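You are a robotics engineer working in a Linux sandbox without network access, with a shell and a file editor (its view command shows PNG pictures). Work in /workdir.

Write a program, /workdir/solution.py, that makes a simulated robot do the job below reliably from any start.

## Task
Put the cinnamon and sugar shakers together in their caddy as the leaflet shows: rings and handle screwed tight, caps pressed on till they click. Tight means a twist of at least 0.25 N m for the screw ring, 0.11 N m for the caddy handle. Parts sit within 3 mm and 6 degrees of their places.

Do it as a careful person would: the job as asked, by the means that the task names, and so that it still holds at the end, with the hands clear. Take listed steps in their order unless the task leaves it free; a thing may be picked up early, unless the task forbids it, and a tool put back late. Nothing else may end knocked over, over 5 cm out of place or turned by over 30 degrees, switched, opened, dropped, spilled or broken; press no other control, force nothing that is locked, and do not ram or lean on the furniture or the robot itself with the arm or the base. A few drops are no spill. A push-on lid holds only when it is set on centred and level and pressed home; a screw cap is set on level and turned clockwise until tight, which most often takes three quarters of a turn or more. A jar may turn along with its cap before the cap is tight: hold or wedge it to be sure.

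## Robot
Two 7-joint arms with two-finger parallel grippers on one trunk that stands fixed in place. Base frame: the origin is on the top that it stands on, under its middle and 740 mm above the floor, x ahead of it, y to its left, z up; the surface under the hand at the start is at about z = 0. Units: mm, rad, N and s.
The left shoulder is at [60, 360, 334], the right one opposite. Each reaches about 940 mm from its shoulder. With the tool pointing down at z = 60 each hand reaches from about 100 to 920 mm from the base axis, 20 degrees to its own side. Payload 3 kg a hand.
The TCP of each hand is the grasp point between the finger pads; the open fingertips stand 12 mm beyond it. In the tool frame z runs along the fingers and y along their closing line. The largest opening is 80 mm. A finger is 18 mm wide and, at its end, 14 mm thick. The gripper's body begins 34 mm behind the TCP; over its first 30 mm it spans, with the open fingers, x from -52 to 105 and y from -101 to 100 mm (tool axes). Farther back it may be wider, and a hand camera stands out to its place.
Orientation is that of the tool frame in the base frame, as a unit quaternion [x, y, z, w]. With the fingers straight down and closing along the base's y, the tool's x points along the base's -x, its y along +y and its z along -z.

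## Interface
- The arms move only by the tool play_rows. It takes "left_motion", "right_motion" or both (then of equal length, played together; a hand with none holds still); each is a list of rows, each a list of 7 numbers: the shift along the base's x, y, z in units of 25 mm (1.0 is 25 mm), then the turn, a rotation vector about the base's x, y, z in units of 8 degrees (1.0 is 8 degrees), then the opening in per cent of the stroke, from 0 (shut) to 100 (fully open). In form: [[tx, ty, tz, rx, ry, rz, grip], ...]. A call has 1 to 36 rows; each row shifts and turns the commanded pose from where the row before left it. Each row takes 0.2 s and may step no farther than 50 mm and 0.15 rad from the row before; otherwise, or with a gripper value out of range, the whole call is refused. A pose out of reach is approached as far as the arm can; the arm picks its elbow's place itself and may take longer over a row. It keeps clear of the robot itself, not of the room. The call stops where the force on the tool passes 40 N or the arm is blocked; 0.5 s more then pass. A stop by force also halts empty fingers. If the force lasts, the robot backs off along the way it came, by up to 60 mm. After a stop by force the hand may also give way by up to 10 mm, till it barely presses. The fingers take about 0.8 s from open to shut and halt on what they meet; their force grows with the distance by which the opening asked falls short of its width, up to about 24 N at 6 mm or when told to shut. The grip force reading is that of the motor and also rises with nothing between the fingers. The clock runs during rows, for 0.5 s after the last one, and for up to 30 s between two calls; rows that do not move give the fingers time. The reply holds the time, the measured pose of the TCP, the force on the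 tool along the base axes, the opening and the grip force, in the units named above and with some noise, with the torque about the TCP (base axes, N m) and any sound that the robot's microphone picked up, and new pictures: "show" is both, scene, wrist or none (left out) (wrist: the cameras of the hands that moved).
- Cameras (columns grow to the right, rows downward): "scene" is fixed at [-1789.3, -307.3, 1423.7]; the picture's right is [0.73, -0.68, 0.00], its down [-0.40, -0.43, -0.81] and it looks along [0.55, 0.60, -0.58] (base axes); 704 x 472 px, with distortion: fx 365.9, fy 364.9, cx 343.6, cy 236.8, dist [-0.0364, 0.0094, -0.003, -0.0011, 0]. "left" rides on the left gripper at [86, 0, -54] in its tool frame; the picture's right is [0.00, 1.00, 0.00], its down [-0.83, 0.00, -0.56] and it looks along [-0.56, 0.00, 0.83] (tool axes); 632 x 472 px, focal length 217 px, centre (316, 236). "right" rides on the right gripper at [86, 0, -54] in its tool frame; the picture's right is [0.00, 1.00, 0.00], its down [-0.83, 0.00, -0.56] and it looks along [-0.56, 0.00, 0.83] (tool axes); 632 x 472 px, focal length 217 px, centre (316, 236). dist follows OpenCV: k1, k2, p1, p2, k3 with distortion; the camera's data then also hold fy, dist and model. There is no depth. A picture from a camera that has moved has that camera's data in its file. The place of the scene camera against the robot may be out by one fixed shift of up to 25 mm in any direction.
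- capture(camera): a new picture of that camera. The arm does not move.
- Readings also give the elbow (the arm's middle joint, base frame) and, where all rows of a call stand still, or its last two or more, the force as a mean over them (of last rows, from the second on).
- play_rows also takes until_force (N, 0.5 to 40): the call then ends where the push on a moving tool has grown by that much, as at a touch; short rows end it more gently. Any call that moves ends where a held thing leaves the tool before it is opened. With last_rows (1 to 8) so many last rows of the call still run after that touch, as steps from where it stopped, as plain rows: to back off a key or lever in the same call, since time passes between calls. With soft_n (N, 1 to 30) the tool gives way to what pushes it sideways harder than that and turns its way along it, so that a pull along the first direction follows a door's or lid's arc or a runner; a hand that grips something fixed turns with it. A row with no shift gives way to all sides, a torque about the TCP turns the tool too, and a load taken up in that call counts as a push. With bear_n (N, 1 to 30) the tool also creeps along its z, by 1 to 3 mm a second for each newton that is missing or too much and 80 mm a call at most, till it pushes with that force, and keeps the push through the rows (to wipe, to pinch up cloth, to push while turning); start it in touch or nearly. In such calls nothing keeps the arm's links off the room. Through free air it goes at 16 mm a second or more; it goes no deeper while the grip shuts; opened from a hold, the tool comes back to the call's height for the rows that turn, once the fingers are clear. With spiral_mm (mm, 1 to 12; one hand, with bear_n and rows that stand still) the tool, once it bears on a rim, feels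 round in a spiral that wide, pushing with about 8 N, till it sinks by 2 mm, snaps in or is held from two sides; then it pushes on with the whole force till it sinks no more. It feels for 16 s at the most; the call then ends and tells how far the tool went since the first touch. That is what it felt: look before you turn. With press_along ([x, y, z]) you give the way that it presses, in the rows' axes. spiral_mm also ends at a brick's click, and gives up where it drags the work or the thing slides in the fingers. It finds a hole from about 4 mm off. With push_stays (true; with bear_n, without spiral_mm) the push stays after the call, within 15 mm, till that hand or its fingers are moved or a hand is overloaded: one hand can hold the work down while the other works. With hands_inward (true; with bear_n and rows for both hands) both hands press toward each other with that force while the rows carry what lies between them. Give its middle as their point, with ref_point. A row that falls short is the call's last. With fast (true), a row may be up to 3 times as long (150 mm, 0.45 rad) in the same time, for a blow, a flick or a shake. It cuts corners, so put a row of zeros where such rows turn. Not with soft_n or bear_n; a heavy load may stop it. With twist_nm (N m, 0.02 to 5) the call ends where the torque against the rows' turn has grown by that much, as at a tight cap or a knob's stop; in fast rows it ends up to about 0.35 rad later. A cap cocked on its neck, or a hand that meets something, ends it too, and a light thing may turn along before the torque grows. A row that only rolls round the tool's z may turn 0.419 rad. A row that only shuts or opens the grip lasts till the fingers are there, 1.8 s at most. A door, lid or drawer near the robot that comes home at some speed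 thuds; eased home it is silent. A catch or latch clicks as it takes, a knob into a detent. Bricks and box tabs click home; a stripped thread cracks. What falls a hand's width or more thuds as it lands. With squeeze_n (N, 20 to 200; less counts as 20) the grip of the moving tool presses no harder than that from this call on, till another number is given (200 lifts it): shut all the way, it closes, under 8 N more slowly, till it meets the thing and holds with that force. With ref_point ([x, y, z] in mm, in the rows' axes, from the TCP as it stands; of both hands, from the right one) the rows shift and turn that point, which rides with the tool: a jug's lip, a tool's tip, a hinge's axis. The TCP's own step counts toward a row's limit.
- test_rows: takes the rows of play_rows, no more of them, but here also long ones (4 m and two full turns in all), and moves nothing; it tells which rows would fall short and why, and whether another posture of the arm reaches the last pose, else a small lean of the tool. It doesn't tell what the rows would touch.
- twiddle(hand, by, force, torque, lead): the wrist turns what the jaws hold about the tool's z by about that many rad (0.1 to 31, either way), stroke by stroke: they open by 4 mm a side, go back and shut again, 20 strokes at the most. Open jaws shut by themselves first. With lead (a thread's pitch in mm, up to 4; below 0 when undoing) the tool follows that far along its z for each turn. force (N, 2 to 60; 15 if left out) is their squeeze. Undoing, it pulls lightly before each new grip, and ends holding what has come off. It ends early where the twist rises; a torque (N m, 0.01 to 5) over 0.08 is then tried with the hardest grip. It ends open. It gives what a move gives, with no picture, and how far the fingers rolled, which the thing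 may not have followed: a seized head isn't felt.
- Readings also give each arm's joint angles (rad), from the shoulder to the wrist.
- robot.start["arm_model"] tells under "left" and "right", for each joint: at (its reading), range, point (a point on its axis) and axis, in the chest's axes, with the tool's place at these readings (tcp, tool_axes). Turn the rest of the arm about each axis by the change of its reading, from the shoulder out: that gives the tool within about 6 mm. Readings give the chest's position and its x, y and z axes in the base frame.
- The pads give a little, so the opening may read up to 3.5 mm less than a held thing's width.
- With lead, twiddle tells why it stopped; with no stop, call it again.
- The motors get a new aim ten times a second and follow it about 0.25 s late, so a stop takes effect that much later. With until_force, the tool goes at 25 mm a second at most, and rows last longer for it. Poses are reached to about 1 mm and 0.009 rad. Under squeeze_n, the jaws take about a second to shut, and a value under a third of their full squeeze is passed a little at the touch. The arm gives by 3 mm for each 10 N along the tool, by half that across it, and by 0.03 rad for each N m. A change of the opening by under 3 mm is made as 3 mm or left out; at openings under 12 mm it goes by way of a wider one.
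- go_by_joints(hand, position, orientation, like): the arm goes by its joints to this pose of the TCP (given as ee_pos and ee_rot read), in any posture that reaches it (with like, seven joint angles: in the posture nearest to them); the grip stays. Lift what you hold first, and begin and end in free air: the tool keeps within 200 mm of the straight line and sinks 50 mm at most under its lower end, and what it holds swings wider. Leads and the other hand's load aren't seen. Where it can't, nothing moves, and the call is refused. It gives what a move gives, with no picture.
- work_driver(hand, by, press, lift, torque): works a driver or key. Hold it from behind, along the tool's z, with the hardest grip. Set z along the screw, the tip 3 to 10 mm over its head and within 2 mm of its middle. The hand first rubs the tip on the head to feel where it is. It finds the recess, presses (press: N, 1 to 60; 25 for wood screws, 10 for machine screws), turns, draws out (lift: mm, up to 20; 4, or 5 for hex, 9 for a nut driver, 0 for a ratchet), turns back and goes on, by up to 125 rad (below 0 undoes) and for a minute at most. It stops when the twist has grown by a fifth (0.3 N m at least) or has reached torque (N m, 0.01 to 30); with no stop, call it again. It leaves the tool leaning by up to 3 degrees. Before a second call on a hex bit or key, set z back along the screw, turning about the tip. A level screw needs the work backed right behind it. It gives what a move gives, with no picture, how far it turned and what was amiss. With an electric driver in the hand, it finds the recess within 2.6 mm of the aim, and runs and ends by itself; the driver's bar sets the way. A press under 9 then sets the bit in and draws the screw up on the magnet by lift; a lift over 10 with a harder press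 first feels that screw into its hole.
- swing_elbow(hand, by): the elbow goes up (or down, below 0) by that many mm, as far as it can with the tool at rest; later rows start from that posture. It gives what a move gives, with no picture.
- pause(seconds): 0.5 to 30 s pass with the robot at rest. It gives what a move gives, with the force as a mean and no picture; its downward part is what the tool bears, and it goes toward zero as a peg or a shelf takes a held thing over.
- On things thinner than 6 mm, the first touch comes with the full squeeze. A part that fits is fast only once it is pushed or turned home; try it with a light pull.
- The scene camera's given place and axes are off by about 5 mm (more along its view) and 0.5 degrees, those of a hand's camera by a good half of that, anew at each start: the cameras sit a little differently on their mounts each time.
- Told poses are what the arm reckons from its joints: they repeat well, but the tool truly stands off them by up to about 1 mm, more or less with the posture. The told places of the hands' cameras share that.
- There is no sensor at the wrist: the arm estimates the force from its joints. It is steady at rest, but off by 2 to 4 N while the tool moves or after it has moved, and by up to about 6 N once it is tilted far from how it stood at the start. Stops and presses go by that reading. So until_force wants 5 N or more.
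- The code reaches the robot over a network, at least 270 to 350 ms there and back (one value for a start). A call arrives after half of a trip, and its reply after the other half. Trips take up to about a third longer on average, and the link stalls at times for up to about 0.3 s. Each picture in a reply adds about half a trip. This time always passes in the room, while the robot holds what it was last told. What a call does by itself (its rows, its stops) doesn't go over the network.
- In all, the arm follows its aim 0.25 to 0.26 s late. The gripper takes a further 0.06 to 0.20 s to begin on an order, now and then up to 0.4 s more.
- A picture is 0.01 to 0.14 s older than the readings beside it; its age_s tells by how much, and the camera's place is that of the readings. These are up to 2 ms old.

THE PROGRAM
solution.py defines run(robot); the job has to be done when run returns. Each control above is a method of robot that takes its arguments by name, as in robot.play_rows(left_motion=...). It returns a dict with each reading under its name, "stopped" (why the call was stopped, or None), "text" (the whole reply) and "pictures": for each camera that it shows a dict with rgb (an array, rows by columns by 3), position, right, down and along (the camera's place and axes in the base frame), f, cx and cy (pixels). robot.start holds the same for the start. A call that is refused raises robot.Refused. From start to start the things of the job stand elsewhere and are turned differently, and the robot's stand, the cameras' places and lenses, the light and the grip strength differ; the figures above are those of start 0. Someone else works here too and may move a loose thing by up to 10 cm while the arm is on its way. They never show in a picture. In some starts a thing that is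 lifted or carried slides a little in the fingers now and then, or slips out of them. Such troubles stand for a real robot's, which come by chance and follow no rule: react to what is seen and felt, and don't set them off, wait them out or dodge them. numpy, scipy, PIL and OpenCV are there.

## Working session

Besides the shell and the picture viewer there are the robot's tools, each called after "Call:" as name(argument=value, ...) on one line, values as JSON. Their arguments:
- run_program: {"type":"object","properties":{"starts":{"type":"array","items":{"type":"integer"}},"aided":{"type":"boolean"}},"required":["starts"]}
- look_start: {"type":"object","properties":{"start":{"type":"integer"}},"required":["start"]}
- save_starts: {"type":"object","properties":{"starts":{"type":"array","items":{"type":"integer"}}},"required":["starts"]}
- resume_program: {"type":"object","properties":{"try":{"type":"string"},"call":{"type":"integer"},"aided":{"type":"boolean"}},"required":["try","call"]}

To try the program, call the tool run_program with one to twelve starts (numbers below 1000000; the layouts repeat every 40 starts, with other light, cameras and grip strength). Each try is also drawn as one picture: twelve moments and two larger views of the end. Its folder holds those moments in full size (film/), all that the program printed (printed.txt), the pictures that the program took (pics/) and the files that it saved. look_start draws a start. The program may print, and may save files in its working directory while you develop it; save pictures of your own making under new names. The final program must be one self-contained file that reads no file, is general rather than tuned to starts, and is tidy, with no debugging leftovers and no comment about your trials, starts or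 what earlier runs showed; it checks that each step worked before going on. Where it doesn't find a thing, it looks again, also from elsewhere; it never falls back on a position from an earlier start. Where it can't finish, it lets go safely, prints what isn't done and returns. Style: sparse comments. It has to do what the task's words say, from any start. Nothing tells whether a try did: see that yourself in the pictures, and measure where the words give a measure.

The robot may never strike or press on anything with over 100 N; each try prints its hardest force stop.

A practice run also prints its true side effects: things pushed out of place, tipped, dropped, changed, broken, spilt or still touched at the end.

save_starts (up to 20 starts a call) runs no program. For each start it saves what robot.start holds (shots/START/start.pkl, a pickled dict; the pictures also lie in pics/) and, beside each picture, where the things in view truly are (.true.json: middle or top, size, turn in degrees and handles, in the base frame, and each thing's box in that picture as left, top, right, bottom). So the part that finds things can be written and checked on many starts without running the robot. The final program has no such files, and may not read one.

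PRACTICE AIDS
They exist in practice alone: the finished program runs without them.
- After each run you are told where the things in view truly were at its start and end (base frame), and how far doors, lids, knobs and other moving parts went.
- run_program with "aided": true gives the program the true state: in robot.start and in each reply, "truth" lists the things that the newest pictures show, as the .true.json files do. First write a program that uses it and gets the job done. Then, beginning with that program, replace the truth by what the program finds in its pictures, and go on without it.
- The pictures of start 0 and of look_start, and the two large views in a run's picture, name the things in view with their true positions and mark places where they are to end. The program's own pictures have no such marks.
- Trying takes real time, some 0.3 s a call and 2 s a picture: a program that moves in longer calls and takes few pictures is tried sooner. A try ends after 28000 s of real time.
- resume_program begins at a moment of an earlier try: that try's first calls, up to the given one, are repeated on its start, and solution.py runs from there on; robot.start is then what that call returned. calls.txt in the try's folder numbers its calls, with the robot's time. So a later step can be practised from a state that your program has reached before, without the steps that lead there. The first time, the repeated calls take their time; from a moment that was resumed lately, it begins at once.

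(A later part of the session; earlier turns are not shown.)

```bash
cd /workdir && cat src/f_job.py
```

```text
# ---------------------------------------------------------------- the job

class Job(Looker):
    @staticmethod
    def seat(part, under):
        """The part as it is to stand on the other."""
        foot = np.r_[under.pos[:2], part.kind.seat]
        if part.kind is JAR:
            foot += (1 if part.name.startswith("sugar") else -1) * WELL_OFFSET * heading(under.yaw)
        return Thing(part.name, part.kind, foot, on=under)

    def goals(self, part, place, avoid):
        """Lists of ways to set the part down, the best first: in its place, stood up on the table, or as it lies."""
        direct = [[self.seat(part, place.on) if place.on else place]] if place else []
        if place and not part.pitch:
            return direct
        shapes = [part.righted(part.pos)] + [part] * bool(part.pitch)
        aside = [[replace(shape, pos=spot + shape.pos * UP) for spot in self.planner.free_spots(part, avoid)]
                 for shape in shapes]
        return direct + aside[1:] if part.kind is HANDLE else aside

    def approach(self, part, choices, failed):
        """Hover over the part in a stance from which it can be brought to one of the goals, the earlier lists first."""
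        for goals, planner in product(choices, (self.planner, self.planner.thorough())):
            for goal in goals[:6 if planner is self.planner else 2]:
                for _, take, put in islice(planner.transfers(part, goal), 16):
                    if sum(norm((take.pose - pose) * [1, 1, 1, 30, 30]) < 10 for pose in failed) > 1:
                        continue
                    way = planner.route(take, put, part, goal)
                    if (way and self.take_stance(take, backed(take.pose, 70.), jaw_widths(part)[1])
                            and take.hand.can_follow(take.pose, *way[:-1:len(way) // 10 + 1], way[-1], put.pose)):
                        return take, put, goal, way
        return None

    def bring(self, part, place=None, avoid=(), depth=0):
        """Take the part and set it in its place or, without one, aside. A fallen part is stood up first."""
        detours, failed = depth, []
        for _ in range(20):
            self.find_lost()
            choices, upright = self.goals(part, place, avoid), not part.pitch
            try:
                plan = self.approach(part, choices, failed)
                if not plan:
                    detours += 1
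                    if detours > 5 or not choices[0] or not self.make_way(part, choices[0][0], depth + 1):
                        break
                elif self.grasp(part, plan[0]) and self.deliver(part, *plan[1:]) and (upright or part.on):
                    return
            except Trouble as trouble:
                print(f"Trying again with the {part.name}: {trouble}")
                failed += [hand.load.taken if hand.load else hand.pose for hand in self.hands]
                self.recover()
        raise Trouble(f"the {part.name} could not be brought to its place")

    def make_way(self, part, goal, depth):
        """Do something about a part that cannot be brought to the goal from where it is; False if nothing helps."""
        if self.clear_for(part, goal, depth):
            return True
        if goal.on and part.kind is not HANDLE:
            self.bring(part, depth=depth)
            return True
        return not part.on and self.drag_out(part)

    def clear_for(self, part, goal, depth):
        """Move the loose parts aside that keep the hand from bringing this one to the goal."""
        bare = self.planner.without([t for t in self.planner.loose() if t is not part])
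        options = []
        for cost, take, put in bare.transfers(part, goal):
            poses = np.array([take.pose, put.pose, backed(take.pose, 40.)])
            points = placed(hand_points(jaw_widths(part)[1]), poses).reshape(-1, 3)
            in_way = self.planner.in_way(points, part)
            if in_way:
                options.append((cost + 6 * len(in_way), in_way, points))
        _, in_way, points = min(options, key=first_item, default=(0, [], None))
        for thing in in_way:
            self.bring(thing, avoid=np.vstack([points, goal.pos + goal.outline()]), depth=depth)
        return bool(in_way)

    def drag_out(self, part):
        """Slide a part out of a corner where no hand can take it properly."""
        for stance, end, opening in self.planner.thorough().drags(part):
            hand, expected = stance.hand, part.pos
            if self.take_stance(stance, backed(stance.pose, 70.), opening):
                if self.spot(hand, part) and norm(part.pos - expected) < 6:
                    self.reach_in(hand, moved(stance.pose, part.pos - expected))
                    hand.jaws(0)
                    hand.move(moved(end, part.pos - expected), step=5)
                    part.pos = (expected + hand.pose[:3] - stance.pose[:3]) * [1, 1, 0]
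                    self.let_go(hand, opening)
                    self.spot(hand, part)
                return True
        return False

    @staticmethod
    def reach_in(hand, pose):
        """Go the last stretch along the fingers, gently."""
        hand.travel(backed(pose, 45.))
        if (hand.move(pose, step=5, until_force=8) and hand.move(pose, step=2, until_force=8)
                and norm(hand.tcp - pose[:3]) > 2):
            raise Trouble("the fingers met something on their way")

    @staticmethod
    def close_on(hand, name, width):
        if abs(hand.jaws(0) + 1 - width) > 3.5:
            raise Trouble(f"the jaws missed the {name} and stand {hand.opening:.0f} mm apart")

    @staticmethod
    def let_go(hand, opening):
        hand.jaws(opening)
        hand.move(backed(hand.pose, 70.), step=18)

    def grasp(self, part, take):
        """Look once more, then close the jaws on the part; False if it has gone elsewhere."""
        hand, expected = take.hand, copy(part)
        if not self.spot(hand, part) or part.pitch != expected.pitch:
            return False
        width, opening = jaw_widths(part)
        shift = np.subtract(*[self.planner.grip_point(thing, take.pose[4]) for thing in (part, expected)])
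        turned = wrap(part.yaw - expected.yaw) if part.kind.block or part.lying else 0.
        pose = moved(take.pose, shift, turned)
        if (norm(shift) > 12 or abs(turned) > .15 or not self.planner.thorough().is_clear(
                take, [backed(pose, 70.), pose], opening, skip=self.planner.tower(part) + [part])):
            return False
        self.reach_in(hand, pose)
        self.close_on(hand, part.name, width)
        hand.settle(1)
        hand.load = Load.of(part, hand.pose)
        part.on = None
        return True

    @staticmethod
    def unload(hand, goal):
        """Note that the part has left the hand: into a seat, if it was over one, or else onto the table."""
        load, part, hand.load = hand.load, hand.load.part, None
        landed = load.landed(hand.pose)
        part.pos, part.yaw, part.pitch = landed.pos, landed.yaw, landed.pitch
        for place in (load.origin, goal):
            if place.on and norm((part.pos - place.pos)[:2]) < 15:
                part.pos, part.pitch, part.on = place.pos.copy(), 0., place.on

    def check_load(self, hand, goal):
        """Keep track of the part in hand, and make sure that it is still there."""
        part = hand.load.part
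        part.pos = hand.tcp + hand.tool @ hand.load.foot
        if hand.opening < .8 * jaw_widths(hand.load.origin)[0] - 2:
            self.unload(hand, goal)
            self.lost.append(part)
            raise Trouble("it slipped out of the fingers")

    def carry(self, hand, goal, *poses, step=24):
        stopped = hand.move(*poses, step=step, turn=.1)
        self.check_load(hand, goal)
        if stopped or norm(hand.tcp - poses[-1][:3]) > 15:
            raise Trouble(stopped or "the way is out of reach")

    def deliver(self, part, put, goal, way):
        """Carry the part along the way and set it down; True if it is then seen to stand there."""
        hand, under = put.hand, goal.on
        self.carry(hand, goal, np.r_[hand.pose[:2], way[0][2:]], step=10)
        self.carry(hand, goal, *way[1:])
        for _ in range(3):
            if under:
                part.pitch = 0.
                if not self.inspect(hand, under) or norm(self.seat(part, under).pos - goal.pos) > 15:
                    break
                goal = self.seat(part, under)
            if self.lower(hand, goal, put.pose):
                self.release(hand, goal)
                return self.spot(hand, part) and (not under or norm(part.pos - self.seat(part, under).pos) < 6)
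            self.carry(hand, goal, np.r_[hand.pose[:2], max(way[-1][2], hand.pose[2] + 20), hand.pose[3:]], step=12)
            self.carry(hand, goal, np.r_[way[-1][:2], hand.pose[2:]], step=12)
        self.lost.append(under)
        raise Trouble(f"it finds no seat on the {under.name}")

    @staticmethod
    def touch_down(hand, pose, enough):
        """Sink toward the pose till the load touches; twice, should it stop above that height."""
        for _ in range(2):
            if hand.tcp[2] > enough:
                hand.move(pose, step=1.6, until_force=6, free=False)
                log("touch", hand.tcp - pose[:3])

    def lower(self, hand, goal, stance_pose):
        """Lower the load until it touches; True if it is then in its seat."""
        kind, pose = goal.kind, hand.load.pose(goal.pos, *stance_pose[3:])
        entry = kind.entry if goal.on else 6
        above = np.r_[pose[:2], max(hand.pose[2], pose[2] + entry + 7), pose[3:]]
        self.carry(hand, goal, above, step=14)
        hand.settle(1)
        hand.move(above, moved(pose, (entry + 6) * UP), step=4, until_force=8, free=False)
        self.check_load(hand, goal)
        caught = pose[2] + min(entry / 2, 4.5)
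        pose[2] = min(pose[2], Load.of(hand.load.origin, hand.load.taken).pose(goal.pos, *pose[3:])[2])
        if goal.on and kind is HANDLE:
            return self.slip_over_stud(hand, goal, pose)
        self.touch_down(hand, moved(pose, -6 * UP), caught)
        self.check_load(hand, goal)
        if goal.on and hand.tcp[2] > caught:
            hand.still(3, bear_n=8, spiral_mm=4, press_along=[0, 0, -1])
            hand.settle(1)
            log("felt", hand.tcp - pose[:3])
            self.check_load(hand, goal)
        return not goal.on or pose[2] - 3 < hand.tcp[2] < caught

    def slip_over_stud(self, hand, goal, pose):
        """Feel for the stud's middle with the handle's foot; True once that has sunk over it.

        Each touch swings the handle a little in the jaws. So the stud's rim is felt for from the outside,
        with few touches, and afresh after a few misses: by leaning the handle and by shifting it, in turn.
        """
        def bears(place):
            seat = np.r_[place[:2], max(tops[-2:]) - HANDLE.entry + 1.7, place[3:]]
            over = moved(seat, 11 * UP)
            hand.move(np.r_[hand.pose[:2], over[2], hand.pose[3:]], over, step=5, turn=.04, free=False)
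            self.touch_down(hand, seat, seat[2] + 8)
            self.check_load(hand, goal)
            caught = hand.tcp[2] > seat[2] + 1.6
            tops.extend([hand.tcp[2]] if caught else [])
            log("tap", np.round([(place - pose)[4] * HANDLE.grip, (place - pose) @ shift], 1), caught)
            return caught

        def rim(middle, way):
            free = next((reach for reach in range(11, 32, 2) if not bears(middle + reach * way)), -12)
            return next((reach for reach in range(free - 2, -12, -2) if bears(middle + reach * way)), None)

        lean, shift = np.r_[0, 0, 0, 0, 1 / HANDLE.grip], np.r_[heading(pose[3] + np.pi / 2), 0, 0]
        middle, tops = pose, [pose[2] + HANDLE.entry]
        for way, across in [(lean, shift), (shift, lean)] * 4:
            ahead = rim(middle, way)
            behind = None if ahead is None else rim(middle + (ahead - 8) * way, -way)
            if behind is None:
                break
            middle = middle + (ahead - (8 + behind) / 2) * way
            log("chord", 8 + behind)
            if 4 < behind < 12 and not all(bears(middle + side * across) for side in (0, -1.3, 1.3)):
                return True
        return False

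    def release(self, hand, goal):
        part, opening = hand.load.part, jaw_widths(hand.load.origin)[1]
        self.unload(hand, goal)
        self.let_go(hand, opening)
        if part.kind.rests and not part.on and not part.pitch:
            self.unsure.add(part)

    def put_back(self, hand):
        """Return the part in hand to where it was taken from."""
        load, origin = hand.load, hand.load.origin
        start, end = moved(hand.pose, 30 * UP), moved(load.pose(origin.pos, *load.taken[3:]), (origin.lift + 10) * UP)
        way = self.planner.thorough().carry(Stance(hand, hand.pose, hand.q), start, end, end, load)
        self.carry(hand, origin, *(way or [start, raised(hand, start, 300)[0], raised(hand, end, 300)[0], end]))
        self.lower(hand, origin, load.taken)
        self.release(hand, origin)
        self.spot(hand, load.part)

    def recover(self):
        """Set down whatever is held and draw the hands back, the one that lies flat last."""
        for hand in sorted(self.hands, key=lambda hand: hand.pose[4]):
            try:
                if hand.load:
                    return self.put_back(hand)
            except Trouble:
                if hand.load:
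                    hand.move(moved(hand.pose, -hand.pose[2] * UP), step=4, until_force=6)
                    self.lost.append(hand.load.part)
                    return self.release(hand, hand.load.origin)
            if hand.pose[2] < 200:
                hand.jaws(max(hand.grip, hand.opening + 16))
                hand.move(moved(hand.pose, 70 * UP) if hand.pose[4] > 1.1 else backed(hand.pose, 70.), step=18)

    def persist(self, step, *things):
        for tries_left in (2, 1, 0):
            try:
                self.find_lost()
                return step(*things)
            except Trouble as trouble:
                if not tries_left:
                    raise
                print(f"Trying again: {trouble}")
                self.recover()

    def place_caddy(self):
        """Both hands need room round the shakers later; move the caddy while it is empty."""
        caddy = self.things["caddy"]
        for _ in range(3):
            if self.planner.station_cost(caddy) + max(0, -caddy.pos[1] - 220) / 10 < 11:
                return
            stations = self.planner.stations(caddy)
            if not stations:
                return
            station, in_way = stations[0]
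            outline = station.pos + 1.3 * station.outline()
            for thing in in_way:
                self.bring(thing, avoid=outline)
            self.bring(caddy, station)

    def hover(self, stances, part, opening):
        """Take the first of the stances that can be reached, short of the part; returns it, and its pose as seen from there."""
        for stance in stances[:12]:
            if self.take_stance(stance, backed(stance.pose, 70.), opening):
                expected = part.pos
                if not self.spot(stance.hand, part) or norm(part.pos - expected) > 12:
                    raise Trouble(f"the {part.name} is not where it was")
                return stance, moved(stance.pose, part.pos - expected)
        raise Trouble(f"no hand can get at the {part.name}")

    def run_down(self, ring):
        """Spin the ring down its thread with one hand, till the shaker turns along."""
        runs = [run for planner in (self.planner, self.planner.thorough(YAW_STEP))
                for run in islice(planner.sweeps(ring, planner.tower(ring)), 5)]
        stance, start = self.hover([run[0] for run in runs], ring, 68.)
        hand, run = stance.hand, next(run for run in runs if run[0] is stance)
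        window, turned = run[0].pose[3] - run[-1].pose[3], 0.
        self.reach_in(hand, start)
        while turned < rad(640):
            top = moved(start, -min(4.5, RING_PITCH * turned / (2 * np.pi)) * UP)
            hand.travel(top, turn=.145)
            self.close_on(hand, ring.name, RING.width)
            hand.move(moved(top, -1.5 * UP), moved(top, -(1.5 + RING_PITCH * window / (2 * np.pi)) * UP, -window),
                      twist_nm=.5, free=False)
            turned += max(top[3] - hand.pose[3], rad(30))
            log("stroke", np.degrees(top[3] - hand.pose[3]).round(), hand.read("ft_torque"))
            hand.jaws(68)
        self.let_go(hand, 68)
        ring.pos[2] = RING_HOME
        if not self.spot(hand, ring):
            raise Trouble("the ring does not sit on its shaker")

    def duets(self, jar, tower):
        """Ways to hold the shaker and turn its ring: as things stand, with loose parts moved aside, and close to things."""
        yield from islice(self.planner.duets(jar, tower), 4)
        close = self.planner.thorough()
        for _, hold, run in islice(close.without(close.loose()).duets(jar, tower), 1):
            points = placed(hand_points(72.), np.array([s.pose for s in (hold, *run)])).reshape(-1, 3)
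            for thing in self.planner.in_way(points):
                self.bring(thing, avoid=points)
        yield from islice(close.duets(jar, tower), 10)

    def tighten(self, ring):
        """Hold the shaker with one hand and turn its ring tight with the other."""
        tower = self.planner.tower(ring)
        jar = next(t for t in tower if t.kind is JAR)
        for _, hold, run in self.duets(jar, tower):
            holder, turner = hold.hand, run[0].hand
            if not self.take_stance(hold, moved(hold.pose, 70 * UP), 76.):
                continue
            if holder.move(hold.pose, step=5, until_force=9):
                holder.move(hold.pose, step=3, until_force=9)
            if (norm(holder.tcp - hold.pose[:3]) < 3
                    and self.take_stance(run[0], backed(run[0].pose, 70.), 70., tower, hold)):
                break
            holder.travel(moved(holder.pose, 70 * UP), step=18)
        else:
            raise Trouble("no room for both hands at the shaker")
        if turner.move(run[0].pose, step=5, until_force=9):
            turner.move(run[0].pose, step=3, until_force=9)
        self.close_on(holder, jar.name, JAR.width)
        tight = self.twist(ring, holder, turner, run)
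        holder.jaws(76)
        turner.travel(backed(turner.pose, 70.), step=18)
        self.withdraw(turner, hold)
        self.park(turner)
        holder.travel(moved(holder.pose, 70 * UP), step=18)
        if not tight:
            raise Trouble("the ring does not come tight")

    def twist(self, ring, holder, turner, run):
        """Turn stroke by stroke; True once both arms have borne the twist of a tight ring."""
        def strain():
            return np.array([-holder.read("ft_torque")[2], turner.read("ft_torque")[2]])

        proof = 0
        for _ in range(50):
            turner.travel(run[0].pose)
            self.close_on(turner, ring.name, RING.width)
            slack, twists = strain(), [-1, -1, -1]
            stopped = turner.move(run[-1].pose, turn=.02, twist_nm=.4, free=False)
            log("turn", np.degrees(run[0].pose[3] - turner.pose[3]).round(1), strain() - slack, bool(stopped))
            while stopped and turner.pose[3] > run[-1].pose[3] and max(twists[:-2]) - .03 < twists[-1] < .5:
                turner.move(moved(turner.pose, yaw=-rad(1.2)), free=False)
                twists.append((strain() - slack).mean())
                log("more", strain() - slack)
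            borne = strain()
            turner.jaws(68)
            borne -= strain()
            log("released", borne)
            proof += int(borne.min() > .25 and borne.mean() > .3) + int(borne.min() > .32 and borne.mean() > .38)
            if proof > 1:
                return True
        return False

    def upright_stances(self, point, opening, skip):
        stances = [stance for hand in self.hands for stance in self.planner.stances(hand, point, [0], opening, skip)]
        return sorted(stances, key=lambda s: s.cost + abs(s.q[6] + .8) + 3 * (s.hand.pose[2] > 300))

    def press(self, cap):
        """Push the cap home with the closed fingertips."""
        stance, pose = self.hover(self.upright_stances(cap.pos + 28 * UP, 0., self.planner.tower(cap)), cap, 60.)
        hand = stance.hand
        hand.jaws(0)
        hand.travel(moved(pose, 9 * UP), step=18)
        hand.move(moved(pose, -5 * UP), step=1.6, until_force=6, free=False)
        for depth in (6, 3, 3, 2):
            stopped = hand.move(moved(hand.pose, -depth * UP), step=1.5, free=False)
            log("press", hand.tcp, hand.read("wrist_force"), [h.heard_click for h in self.hands])
            if stopped or any(h.heard_click for h in self.hands):
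                break
        hand.travel(moved(pose, 70 * UP), step=18)
        hand.jaws(60)
        if not (self.spot(hand, cap) and any(h.heard_click for h in self.hands)):
            raise Trouble(f"the {cap.name} has not clicked")

    def screw_handle(self, handle):
        """Run the handle down, then turn it tight while pressing the caddy onto the table."""
        stance, pose = self.hover(self.upright_stances(handle.pos + KNOB_HEIGHT * UP, 48., [handle]), handle, 48.)
        hand = stance.hand
        self.reach_in(hand, pose)
        any(hand.twiddle(by=30, force=15, torque=.14, lead=HANDLE_PITCH) for _ in range(3))
        handle.pos[2], proof = HANDLE_HOME, 0
        for _ in range(8):
            hand.travel(np.r_[handle.pos + KNOB_HEIGHT * UP, pose[3:]])
            self.close_on(hand, handle.name, KNOB_WIDTH)
            hand.move(moved(hand.pose, -5 * UP), free=False)
            slack = hand.read("ft_torque")[2]
            for _ in range(5):
                if hand.read("ft_torque")[2] - slack < .3:
                    hand.move(moved(hand.pose, yaw=-rad(4)), free=False)
                    log("more", hand.read("ft_torque")[2] - slack, hand.read("wrist_force"))
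            borne = hand.read("ft_torque")[2]
            hand.jaws(48)
            log("released", borne - hand.read("ft_torque")[2])
            proof += borne - hand.read("ft_torque")[2] > .2
            if proof > 1:
                break
        self.let_go(hand, 48)
        if not self.spot(hand, handle) or proof < 2:
            raise Trouble("the handle does not come tight")

    def assemble(self):
        self.survey()
        self.persist(self.place_caddy)
        things, caddy = self.things, self.things["caddy"]
        tops = [caddy, caddy]
        for kind, names in PARTS.items():
            for side, name in enumerate(names):
                part = things[name]
                for hand in self.hands:
                    hand.heard_click = False
                self.bring(part, self.seat(part, tops[side]))
                tops[side] = part
                if kind is RING:
                    self.persist(self.run_down, part)
                elif kind is CAP:
                    self.persist(self.press, part)
            if kind is RING:
                for ring in tops:
                    self.persist(self.tighten, ring)
        self.bring(things["handle"], self.seat(things["handle"], caddy))
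        self.persist(self.screw_handle, things["handle"])


def run(robot):
    job = Job(robot)
    try:
        job.assemble()
        print("The shakers stand assembled in their caddy.")
    except Trouble as trouble:
        print(f"Not finished: {trouble}")
        with suppress(Trouble):
            job.recover()
    for hand in job.hands:
        with suppress(Trouble):
            job.park(hand)
```

Call:
run_program(starts=[219,220,234,238,247,249,246,250,252,254,255,256], aided=true)

```text
start 219: the program ran to its end; ended at 1025 s after 454 calls; force stops 0; side effects: none; picture: runs/059_start219/film.png
truly, at the start (base frame, mm): shaker caddy middle [293.0, -18.0, 19.0], turned -100.0 degrees; cinnamon shaker middle [115.0, -64.0, 41.0], turned 0.0 degrees; gold sieve middle [111.0, 87.0, 12.0], turned -175.0 degrees; sugar shaker middle [326.0, 120.0, 41.0], turned 16.0 degrees; silver sieve middle [271.0, -152.0, 12.0], turned -77.0 degrees; screw ring middle [177.0, -153.0, 7.0], turned -114.0 degrees; brown cap middle [376.0, -219.0, 8.0], turned -148.0 degrees; screw ring middle [293.0, 336.0, 7.0], turned -2.0 degrees; white cap middle [429.0, 243.0, 8.0], turned -96.0 degrees; caddy handle middle [287.0, 247.0, 77.0], turned 126.0 degrees; leaflet middle [582.0, -29.0, 133.0], turned -88.0 degrees; handle holder middle [287.0, 247.0, 15.0], turned -54.0 degrees; candied cherry middle [373.0, -495.0, 14.0], turned 20.0 degrees; candied cherry middle [317.0, -498.0, 14.0], turned -1.0 degrees
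truly, at the end (base frame, mm): shaker caddy middle [340.0, -20.0, 19.0], turned -41.0 degrees; cinnamon shaker middle [308.0, 9.0, 49.0], turned 165.0 degrees; sugar shaker middle [374.0, -50.0, 49.0], turned -178.0 degrees; silver sieve middle [374.0, -50.0, 95.0], turned 117.0 degrees; screw ring middle [374.0, -50.0, 86.0], turned -95.0 degrees; brown cap middle [308.0, 9.0, 103.0], turned -141.0 degrees; screw ring middle [308.0, 9.0, 86.0], turned -131.0 degrees; white cap middle [374.0, -50.0, 103.0], turned -110.0 degrees; caddy handle middle [340.0, -20.0, 98.0], turned 112.0 degrees; leaflet middle [623.0, -780.0, 133.0], turned -90.0 degrees
The shakers stand assembled in their caddy.

start 220: the program ran to its end; ended at 1977 s after 787 calls; force stops 0; side effects: none; picture: runs/059_start220/film.png
truly, at the start (base frame, mm): shaker caddy middle [290.0, -72.0, 19.0], turned -101.0 degrees; cinnamon shaker middle [357.0, -294.0, 41.0], turned 5.0 degrees; gold sieve middle [229.0, 61.0, 12.0], turned -164.0 degrees; sugar shaker middle [64.0, 234.0, 41.0], turned 55.0 degrees; silver sieve middle [171.0, -232.0, 12.0], turned 65.0 degrees; screw ring middle [161.0, -100.0, 7.0], turned 117.0 degrees; brown cap middle [397.0, -108.0, 8.0], turned -61.0 degrees; screw ring middle [388.0, 259.0, 7.0], turned 35.0 degrees; white cap middle [260.0, 374.0, 8.0], turned -49.0 degrees; caddy handle middle [284.0, 278.0, 77.0], turned 60.0 degrees; leaflet middle [555.0, 89.0, 133.0], turned -88.0 degrees; candied cherry middle [373.0, -496.0, 14.0], turned 20.0 degrees; candied orange middle [374.0, -563.0, 12.0], turned -15.0 degrees; candied cherry middle [317.0, -499.0, 14.0], turned -1.0 degrees; fruit dish middle [317.0, -530.0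, 6.0], turned -90.0 degrees; handle holder middle [284.0, 278.0, 15.0], turned -120.0 degrees
truly, at the end (base frame, mm): 
Trying again with the white cap: it slipped out of the fingers
Not finished: the white cap could not be brought to its place

start 234: the program ran to its end; ended at 1029 s after 447 calls; force stops 0; side effects: none; picture: runs/059_start234/film.png
truly, at the start (base frame, mm): shaker caddy middle [274.0, -100.0, 19.0], turned -78.0 degrees; gold sieve middle [378.0, 294.0, 12.0], turned -86.0 degrees; sugar shaker middle [393.0, 83.0, 41.0], turned 180.0 degrees; silver sieve middle [394.0, -78.0, 12.0], turned 127.0 degrees; screw ring middle [188.0, 112.0, 7.0], turned 24.0 degrees; brown cap middle [402.0, -154.0, 8.0], turned -13.0 degrees; screw ring middle [316.0, 167.0, 7.0], turned -151.0 degrees; white cap middle [183.0, 260.0, 8.0], turned -144.0 degrees; caddy handle middle [221.0, 353.0, 77.0], turned 86.0 degrees; leaflet middle [582.0, 42.0, 133.0], turned -87.0 degrees; handle holder middle [221.0, 353.0, 15.0], turned -94.0 degrees
truly, at the end (base frame, mm): shaker caddy middle [300.0, 22.0, 19.0], turned 132.0 degrees; cinnamon shaker middle [329.0, -11.0, 49.0], turned -7.0 degrees; sugar shaker middle [271.0, 56.0, 49.0], turned 2.0 degrees; screw ring middle [329.0, -11.0, 86.0], turned -7.0 degrees; brown cap middle [329.0, -11.0, 103.0], turned -19.0 degrees; screw ring middle [271.0, 56.0, 86.0], turned -165.0 degrees; white cap middle [271.0, 56.0, 103.0], turned -48.0 degrees; caddy handle middle [300.0, 22.0, 98.0], turned 27.0 degrees; leaflet middle [623.0, -780.0, 133.0], turned -90.0 degrees
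The shakers stand assembled in their caddy.

start 238: the program ran to its end; ended at 1066 s after 461 calls; force stops 0; side effects: none; picture: runs/059_start238/film.png
truly, at the start (base frame, mm): cinnamon shaker middle [403.0, -217.0, 41.0], turned -54.0 degrees; sugar shaker middle [132.0, -18.0, 41.0], turned -125.0 degrees; silver sieve middle [397.0, -92.0, 12.0], turned 59.0 degrees; screw ring middle [275.0, -126.0, 7.0], turned -175.0 degrees; brown cap middle [439.0, -392.0, 8.0], turned -93.0 degrees; screw ring middle [435.0, 154.0, 7.0], turned 119.0 degrees; white cap middle [418.0, 54.0, 8.0], turned 13.0 degrees; caddy handle middle [170.0, 221.0, 77.0], turned 65.0 degrees; leaflet middle [597.0, -170.0, 133.0], turned -85.0 degrees; candied cherry middle [373.0, -595.0, 14.0], turned 20.0 degrees; candied cherry middle [317.0, -598.0, 14.0], turned -1.0 degrees; candied orange middle [374.0, -663.0, 12.0], turned -15.0 degrees
truly, at the end (base frame, mm): shaker caddy middle [322.0, 28.0, 19.0], turned 94.0 degrees; cinnamon shaker middle [326.0, -17.0, 49.0], turned 132.0 degrees; screw ring middle [319.0, 73.0, 86.0], turned -157.0 degrees; brown cap middle [326.0, -17.0, 103.0], turned -41.0 degrees; screw ring middle [326.0, -17.0, 86.0], turned 91.0 degrees; white cap middle [319.0, 72.0, 103.0], turned 3.0 degrees; caddy handle middle [322.0, 28.0, 98.0], turned 65.0 degrees; leaflet middle [623.0, -880.0, 133.0], turned -90.0 degrees; candied orange middle [374.0, -663.0, 12.0], turned -15.0 degrees; candied pumpkin strip middle [319.0, -662.0, 11.0], turned 9.0 degrees; candied cherry middle [373.0, -595.0, 14.0], turned 20.0 degrees
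The shakers stand assembled in their caddy.

start 247: the program ran to its end; ended at 1062 s after 487 calls; force stops 0; side effects: none; picture: runs/059_start247/film.png
truly, at the start (base frame, mm): shaker caddy middle [359.0, 146.0, 19.0], turned 174.0 degrees; gold sieve middle [225.0, -19.0, 12.0], turned 161.0 degrees; sugar shaker middle [455.0, 245.0, 41.0], turned -15.0 degrees; silver sieve middle [417.0, -66.0, 12.0], turned -75.0 degrees; screw ring middle [99.0, -85.0, 7.0], turned -1.0 degrees; brown cap middle [150.0, -185.0, 8.0], turned -99.0 degrees; screw ring middle [316.0, -107.0, 7.0], turned -107.0 degrees; white cap middle [210.0, 243.0, 8.0], turned -22.0 degrees; caddy handle middle [414.0, 329.0, 77.0], turned 60.0 degrees; leaflet middle [575.0, -21.0, 133.0], turned -92.0 degrees; handle holder middle [414.0, 329.0, 15.0], turned -120.0 degrees
truly, at the end (base frame, mm): shaker caddy middle [380.0, 56.0, 19.0], turned 97.0 degrees; cinnamon shaker middle [385.0, 13.0, 49.0], turned 27.0 degrees; sugar shaker middle [375.0, 100.0, 49.0], turned 166.0 degrees; silver sieve middle [375.0, 100.0, 95.0], turned 154.0 degrees; screw ring middle [385.0, 13.0, 86.0], turned -16.0 degrees; brown cap middle [385.0, 13.0, 103.0], turned -158.0 degrees; screw ring middle [375.0, 100.0, 86.0], turned -86.0 degrees; white cap middle [375.0, 100.0, 103.0], turned -91.0 degrees; caddy handle middle [380.0, 56.0, 98.0], turned 46.0 degrees; leaflet middle [623.0, -730.0, 133.0], turned -90.0 degrees
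The shakers stand assembled in their caddy.

start 249: the program ran to its end; ended at 1007 s after 445 calls; force stops 0; side effects: none; picture: runs/059_start249/film.png
truly, at the start (base frame, mm): shaker caddy middle [213.0, -22.0, 19.0], turned 16.0 degrees; gold sieve middle [59.0, 210.0, 12.0], turned 153.0 degrees; sugar shaker middle [373.0, 171.0, 41.0], turned -81.0 degrees; silver sieve middle [224.0, -218.0, 12.0], turned 157.0 degrees; screw ring middle [328.0, -167.0, 7.0], turned -62.0 degrees; brown cap middle [355.0, -68.0, 8.0], turned -160.0 degrees; screw ring middle [401.0, 369.0, 7.0], turned 63.0 degrees; caddy handle middle [379.0, 255.0, 77.0], turned 92.0 degrees; leaflet middle [578.0, 101.0, 133.0], turned -91.0 degrees; handle holder middle [379.0, 255.0, 15.0], turned -88.0 degrees
truly, at the end (base frame, mm): shaker caddy middle [299.0, 1.0, 19.0], turned 41.0 degrees; cinnamon shaker middle [266.0, -28.0, 49.0], turned 38.0 degrees; sugar shaker middle [333.0, 31.0, 49.0], turned 83.0 degrees; silver sieve middle [333.0, 31.0, 95.0], turned 95.0 degrees; screw ring middle [266.0, -28.0, 86.0], turned -64.0 degrees; brown cap middle [266.0, -28.0, 103.0], turned -150.0 degrees; screw ring middle [333.0, 31.0, 86.0], turned -5.0 degrees; white cap middle [333.0, 31.0, 103.0], turned -92.0 degrees; caddy handle middle [299.0, 1.0, 98.0], turned 90.0 degrees; leaflet middle [623.0, -780.0, 133.0], turned -90.0 degrees
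The shakers stand assembled in their caddy.

start 246: the program ran to its end; ended at 1075 s after 490 calls; force stops 0; side effects: none; picture: runs/059_start246/film.png
truly, at the start (base frame, mm): shaker caddy middle [180.0, -35.0, 19.0], turned 33.0 degrees; cinnamon shaker middle [427.0, -235.0, 41.0], turned 163.0 degrees; sugar shaker middle [325.0, 108.0, 41.0], turned 72.0 degrees; silver sieve middle [210.0, -171.0, 12.0], turned 48.0 degrees; brown cap middle [232.0, -246.0, 8.0], turned -7.0 degrees; screw ring middle [432.0, 141.0, 7.0], turned -17.0 degrees; white cap middle [423.0, 240.0, 8.0], turned -157.0 degrees; caddy handle middle [373.0, 334.0, 77.0], turned 113.0 degrees; leaflet middle [598.0, -55.0, 133.0], turned -92.0 degrees; candied cherry middle [373.0, -496.0, 14.0], turned 20.0 degrees; candied orange middle [374.0, -563.0, 12.0], turned -15.0 degrees; handle holder middle [373.0, 334.0, 15.0], turned -67.0 degrees; fruit dish middle [317.0, -530.0, 6.0], turned -90.0 degrees; candied pumpkin strip middle [319.0, -562.0, 11.0], turned 9.0 degrees
truly, at the end (base frame, mm): shaker caddy middle [340.0, -38.0, 19.0], turned 138.0 degrees; cinnamon shaker middle [372.0, -68.0, 49.0], turned -33.0 degrees; sugar shaker middle [308.0, -8.0, 49.0], turned -117.0 degrees; silver sieve middle [307.0, -9.0, 95.0], turned -120.0 degrees; screw ring middle [372.0, -68.0, 86.0], turned -49.0 degrees; brown cap middle [373.0, -68.0, 103.0], turned -33.0 degrees; screw ring middle [308.0, -8.0, 86.0], turned -52.0 degrees; white cap middle [307.0, -9.0, 103.0], turned -156.0 degrees; leaflet middle [623.0, -780.0, 133.0], turned -90.0 degrees
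Trying again with the cinnamon shaker: it slipped out of the fingers
The shakers stand assembled in their caddy.

start 250: the program ran to its end; ended at 1226 s after 517 calls; force stops 0; side effects: none; picture: runs/059_start250/film.png
truly, at the start (base frame, mm): shaker caddy middle [238.0, -55.0, 19.0], turned -13.0 degrees; cinnamon shaker middle [373.0, -289.0, 41.0], turned 109.0 degrees; gold sieve middle [289.0, 268.0, 12.0], turned -155.0 degrees; sugar shaker middle [245.0, 60.0, 41.0], turned -79.0 degrees; silver sieve middle [275.0, 186.0, 12.0], turned -141.0 degrees; screw ring middle [221.0, -196.0, 7.0], turned -102.0 degrees; brown cap middle [92.0, -156.0, 8.0], turned 67.0 degrees; screw ring middle [116.0, 90.0, 7.0], turned 145.0 degrees; white cap middle [75.0, 214.0, 8.0], turned 1.0 degrees; caddy handle middle [193.0, 274.0, 77.0], turned 127.0 degrees; leaflet middle [466.0, 85.0, 133.0], turned -85.0 degrees; handle holder middle [193.0, 274.0, 15.0], turned -53.0 degrees
truly, at the end (base frame, mm): shaker caddy middle [317.0, -137.0, 19.0], turned 84.0 degrees; cinnamon shaker middle [313.0, -181.0, 49.0], turned -43.0 degrees; sugar shaker middle [321.0, -92.0, 49.0], turned 73.0 degrees; screw ring middle [313.0, -181.0, 86.0], turned 40.0 degrees; brown cap middle [313.0, -181.0, 103.0], turned -13.0 degrees; screw ring middle [321.0, -92.0, 86.0], turned 156.0 degrees; white cap middle [322.0, -92.0, 103.0], turned 5.0 degrees; caddy handle middle [317.0, -137.0, 98.0], turned 91.0 degrees; leaflet middle [523.0, -780.0, 133.0], turned -90.0 degrees
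Trying again with the brown cap: it slipped out of the fingers
The shakers stand assembled in their caddy.

start 252: the program ran to its end; ended at 1149 s after 519 calls; force stops 0; side effects: none; picture: runs/059_start252/film.png
truly, at the start (base frame, mm): shaker caddy middle [159.0, 4.0, 19.0], turned 177.0 degrees; cinnamon shaker middle [272.0, -332.0, 41.0], turned -150.0 degrees; gold sieve middle [225.0, -191.0, 12.0], turned -1.0 degrees; sugar shaker middle [318.0, 48.0, 41.0], turned -124.0 degrees; silver sieve middle [113.0, -199.0, 12.0], turned -9.0 degrees; brown cap middle [258.0, -454.0, 8.0], turned -134.0 degrees; screw ring middle [71.0, 120.0, 7.0], turned 30.0 degrees; white cap middle [217.0, -108.0, 8.0], turned -56.0 degrees; caddy handle middle [252.0, 198.0, 77.0], turned 91.0 degrees; leaflet middle [560.0, -135.0, 133.0], turned -88.0 degrees; candied cherry middle [323.0, -645.0, 14.0], turned 20.0 degrees; candied cherry middle [267.0, -648.0, 14.0], turned -1.0 degrees; candied orange middle [324.0, -713.0, 12.0], turned -15.0 degrees; fruit dish middle [267.0, -680.0, 6.0], turned -90.0 degrees; candied pumpkin strip middle [269.0, -712.0, 11.0], turned 9.0 degrees; handle holder middle [252.0, 198.0, 15.0], turned -89.0 degrees
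truly, at the end (base frame, mm): shaker caddy middle [340.0, -161.0, 19.0], turned -116.0 degrees; cinnamon shaker middle [359.0, -120.0, 49.0], turned -6.0 degrees; sugar shaker middle [320.0, -201.0, 49.0], turned 41.0 degrees; screw ring middle [320.0, -201.0, 86.0], turned -152.0 degrees; brown cap middle [358.0, -120.0, 103.0], turned -63.0 degrees; screw ring middle [359.0, -120.0, 86.0], turned 53.0 degrees; white cap middle [320.0, -201.0, 103.0], turned -46.0 degrees; caddy handle middle [340.0, -161.0, 98.0], turned 57.0 degrees; leaflet middle [573.0, -930.0, 133.0], turned -90.0 degrees; candied orange middle [324.0, -713.0, 12.0], turned -15.0 degrees; candied cherry middle [323.0, -645.0, 14.0], turned 20.0 degrees; candied pumpkin strip middle [269.0, -712.0, 11.0], turned 9.0 degrees
Trying again with the second ring: it slipped out of the fingers
The shakers stand assembled in their caddy.

start 254: the program ran to its end; ended at 1042 s after 465 calls; force stops 0; side effects: none; picture: runs/059_start254/film.png
truly, at the start (base frame, mm): shaker caddy middle [269.0, 0.0, 19.0], turned -93.0 degrees; cinnamon shaker middle [206.0, -238.0, 41.0], turned 175.0 degrees; gold sieve middle [78.0, 212.0, 12.0], turned -74.0 degrees; sugar shaker middle [290.0, 187.0, 41.0], turned 27.0 degrees; silver sieve middle [166.0, -32.0, 12.0], turned -146.0 degrees; screw ring middle [305.0, -171.0, 7.0], turned -70.0 degrees; brown cap middle [392.0, -173.0, 8.0], turned -179.0 degrees; screw ring middle [395.0, 37.0, 7.0], turned -122.0 degrees; white cap middle [424.0, 139.0, 8.0], turned -95.0 degrees; caddy handle middle [322.0, 355.0, 77.0], turned 95.0 degrees; leaflet middle [606.0, 26.0, 133.0], turned -92.0 degrees; handle holder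 middle [322.0, 355.0, 15.0], turned -85.0 degrees
truly, at the end (base frame, mm): shaker caddy middle [319.0, 0.0, 19.0], turned -60.0 degrees; cinnamon shaker middle [297.0, 38.0, 49.0], turned -134.0 degrees; sugar shaker middle [342.0, -39.0, 49.0], turned -170.0 degrees; screw ring middle [297.0, 38.0, 86.0], turned -61.0 degrees; brown cap middle [297.0, 38.0, 103.0], turned -150.0 degrees; screw ring middle [342.0, -39.0, 86.0], turned -147.0 degrees; white cap middle [343.0, -39.0, 103.0], turned -119.0 degrees; caddy handle middle [339.0, -8.0, 101.0], turned 46.0 degrees; leaflet middle [623.0, -780.0, 133.0], turned -90.0 degrees
Trying again with the second ring: it slipped out of the fingers
Not finished: the handle could not be brought to its place

start 255: the program ran to its end; ended at 1041 s after 466 calls; force stops 0; side effects: none; picture: runs/059_start255/film.png
truly, at the start (base frame, mm): shaker caddy middle [280.0, -103.0, 19.0], turned -100.0 degrees; cinnamon shaker middle [178.0, -22.0, 41.0], turned -98.0 degrees; gold sieve middle [397.0, 180.0, 12.0], turned 117.0 degrees; sugar shaker middle [354.0, 46.0, 41.0], turned 18.0 degrees; silver sieve middle [262.0, -284.0, 12.0], turned 121.0 degrees; screw ring middle [441.0, -137.0, 7.0], turned -85.0 degrees; brown cap middle [127.0, -109.0, 8.0], turned 137.0 degrees; screw ring middle [263.0, 95.0, 7.0], turned 52.0 degrees; white cap middle [181.0, 239.0, 8.0], turned -36.0 degrees; caddy handle middle [283.0, 201.0, 77.0], turned 72.0 degrees; leaflet middle [603.0, -106.0, 133.0], turned -89.0 degrees; handle holder middle [283.0, 201.0, 15.0], turned -108.0 degrees
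truly, at the end (base frame, mm): shaker caddy middle [359.0, -105.0, 19.0], turned -102.0 degrees; cinnamon shaker middle [368.0, -61.0, 49.0], turned 56.0 degrees; sugar shaker middle [349.0, -150.0, 49.0], turned -170.0 degrees; silver sieve middle [349.0, -149.0, 95.0], turned 7.0 degrees; screw ring middle [368.0, -61.0, 86.0], turned -120.0 degrees; brown cap middle [368.0, -62.0, 103.0], turned 150.0 degrees; screw ring middle [349.0, -150.0, 86.0], turned 16.0 degrees; white cap middle [349.0, -149.0, 103.0], turned -7.0 degrees; caddy handle middle [359.0, -105.0, 98.0], turned 46.0 degrees; leaflet middle [623.0, -880.0, 133.0], turned -90.0 degrees; candied orange middle [374.0, -663.0, 12.0], turned -15.0 degrees; candied pumpkin strip middle [319.0, -662.0, 11.0], turned 9.0 degrees; candied cherry middle [373.0, -596.0, 14.0], turned 20.0 degrees
Trying again with the gold sieve: it slipped out of the fingers
The shakers stand assembled in their caddy.

start 256: the program ran to its end; ended at 1146 s after 523 calls; force stops 0; side effects: none; picture: runs/059_start256/film.png
truly, at the start (base frame, mm): shaker caddy middle [360.0, -409.0, 19.0], turned -80.0 degrees; cinnamon shaker middle [239.0, -44.0, 41.0], turned 8.0 degrees; gold sieve middle [382.0, 49.0, 12.0], turned 149.0 degrees; silver sieve middle [191.0, -276.0, 12.0], turned 48.0 degrees; screw ring middle [131.0, -453.0, 7.0], turned 80.0 degrees; brown cap middle [396.0, -38.0, 8.0], turned 15.0 degrees; screw ring middle [228.0, 81.0, 7.0], turned 153.0 degrees; white cap middle [293.0, -138.0, 8.0], turned -64.0 degrees; caddy handle middle [316.0, 218.0, 77.0], turned 125.0 degrees; leaflet middle [578.0, -95.0, 133.0], turned -86.0 degrees; candied cherry middle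 [373.0, -595.0, 14.0], turned 20.0 degrees; candied cherry middle [317.0, -598.0, 14.0], turned -1.0 degrees; candied orange middle [374.0, -663.0, 12.0], turned -15.0 degrees; fruit dish middle [317.0, -630.0, 6.0], turned -90.0 degrees; candied pumpkin strip middle [319.0, -662.0, 11.0], turned 9.0 degrees; candied orange middle [261.0, -597.0, 12.0], turned 18.0 degrees
truly, at the end (base frame, mm): shaker caddy middle [380.0, -179.0, 19.0], turned -102.0 degrees; cinnamon shaker middle [390.0, -136.0, 49.0], turned -154.0 degrees; sugar shaker middle [370.0, -223.0, 49.0], turned 154.0 degrees; screw ring middle [390.0, -136.0, 86.0], turned -150.0 degrees; brown cap middle [390.0, -136.0, 103.0], turned 6.0 degrees; screw ring middle [370.0, -223.0, 86.0], turned 123.0 degrees; white cap middle [371.0, -223.0, 103.0], turned -63.0 degrees; caddy handle middle [380.0, -179.0, 98.0], turned 71.0 degrees; leaflet middle [623.0, -880.0, 133.0], turned -90.0 degrees; candied orange middle [374.0, -663.0, 12.0], turned -15.0 degrees; candied pumpkin strip middle [319.0, -662.0, 11.0], turned 9.0 degrees; candied cherry middle [373.0, -595.0, 14.0], turned 20.0 degrees
The shakers stand assembled in their caddy.
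```

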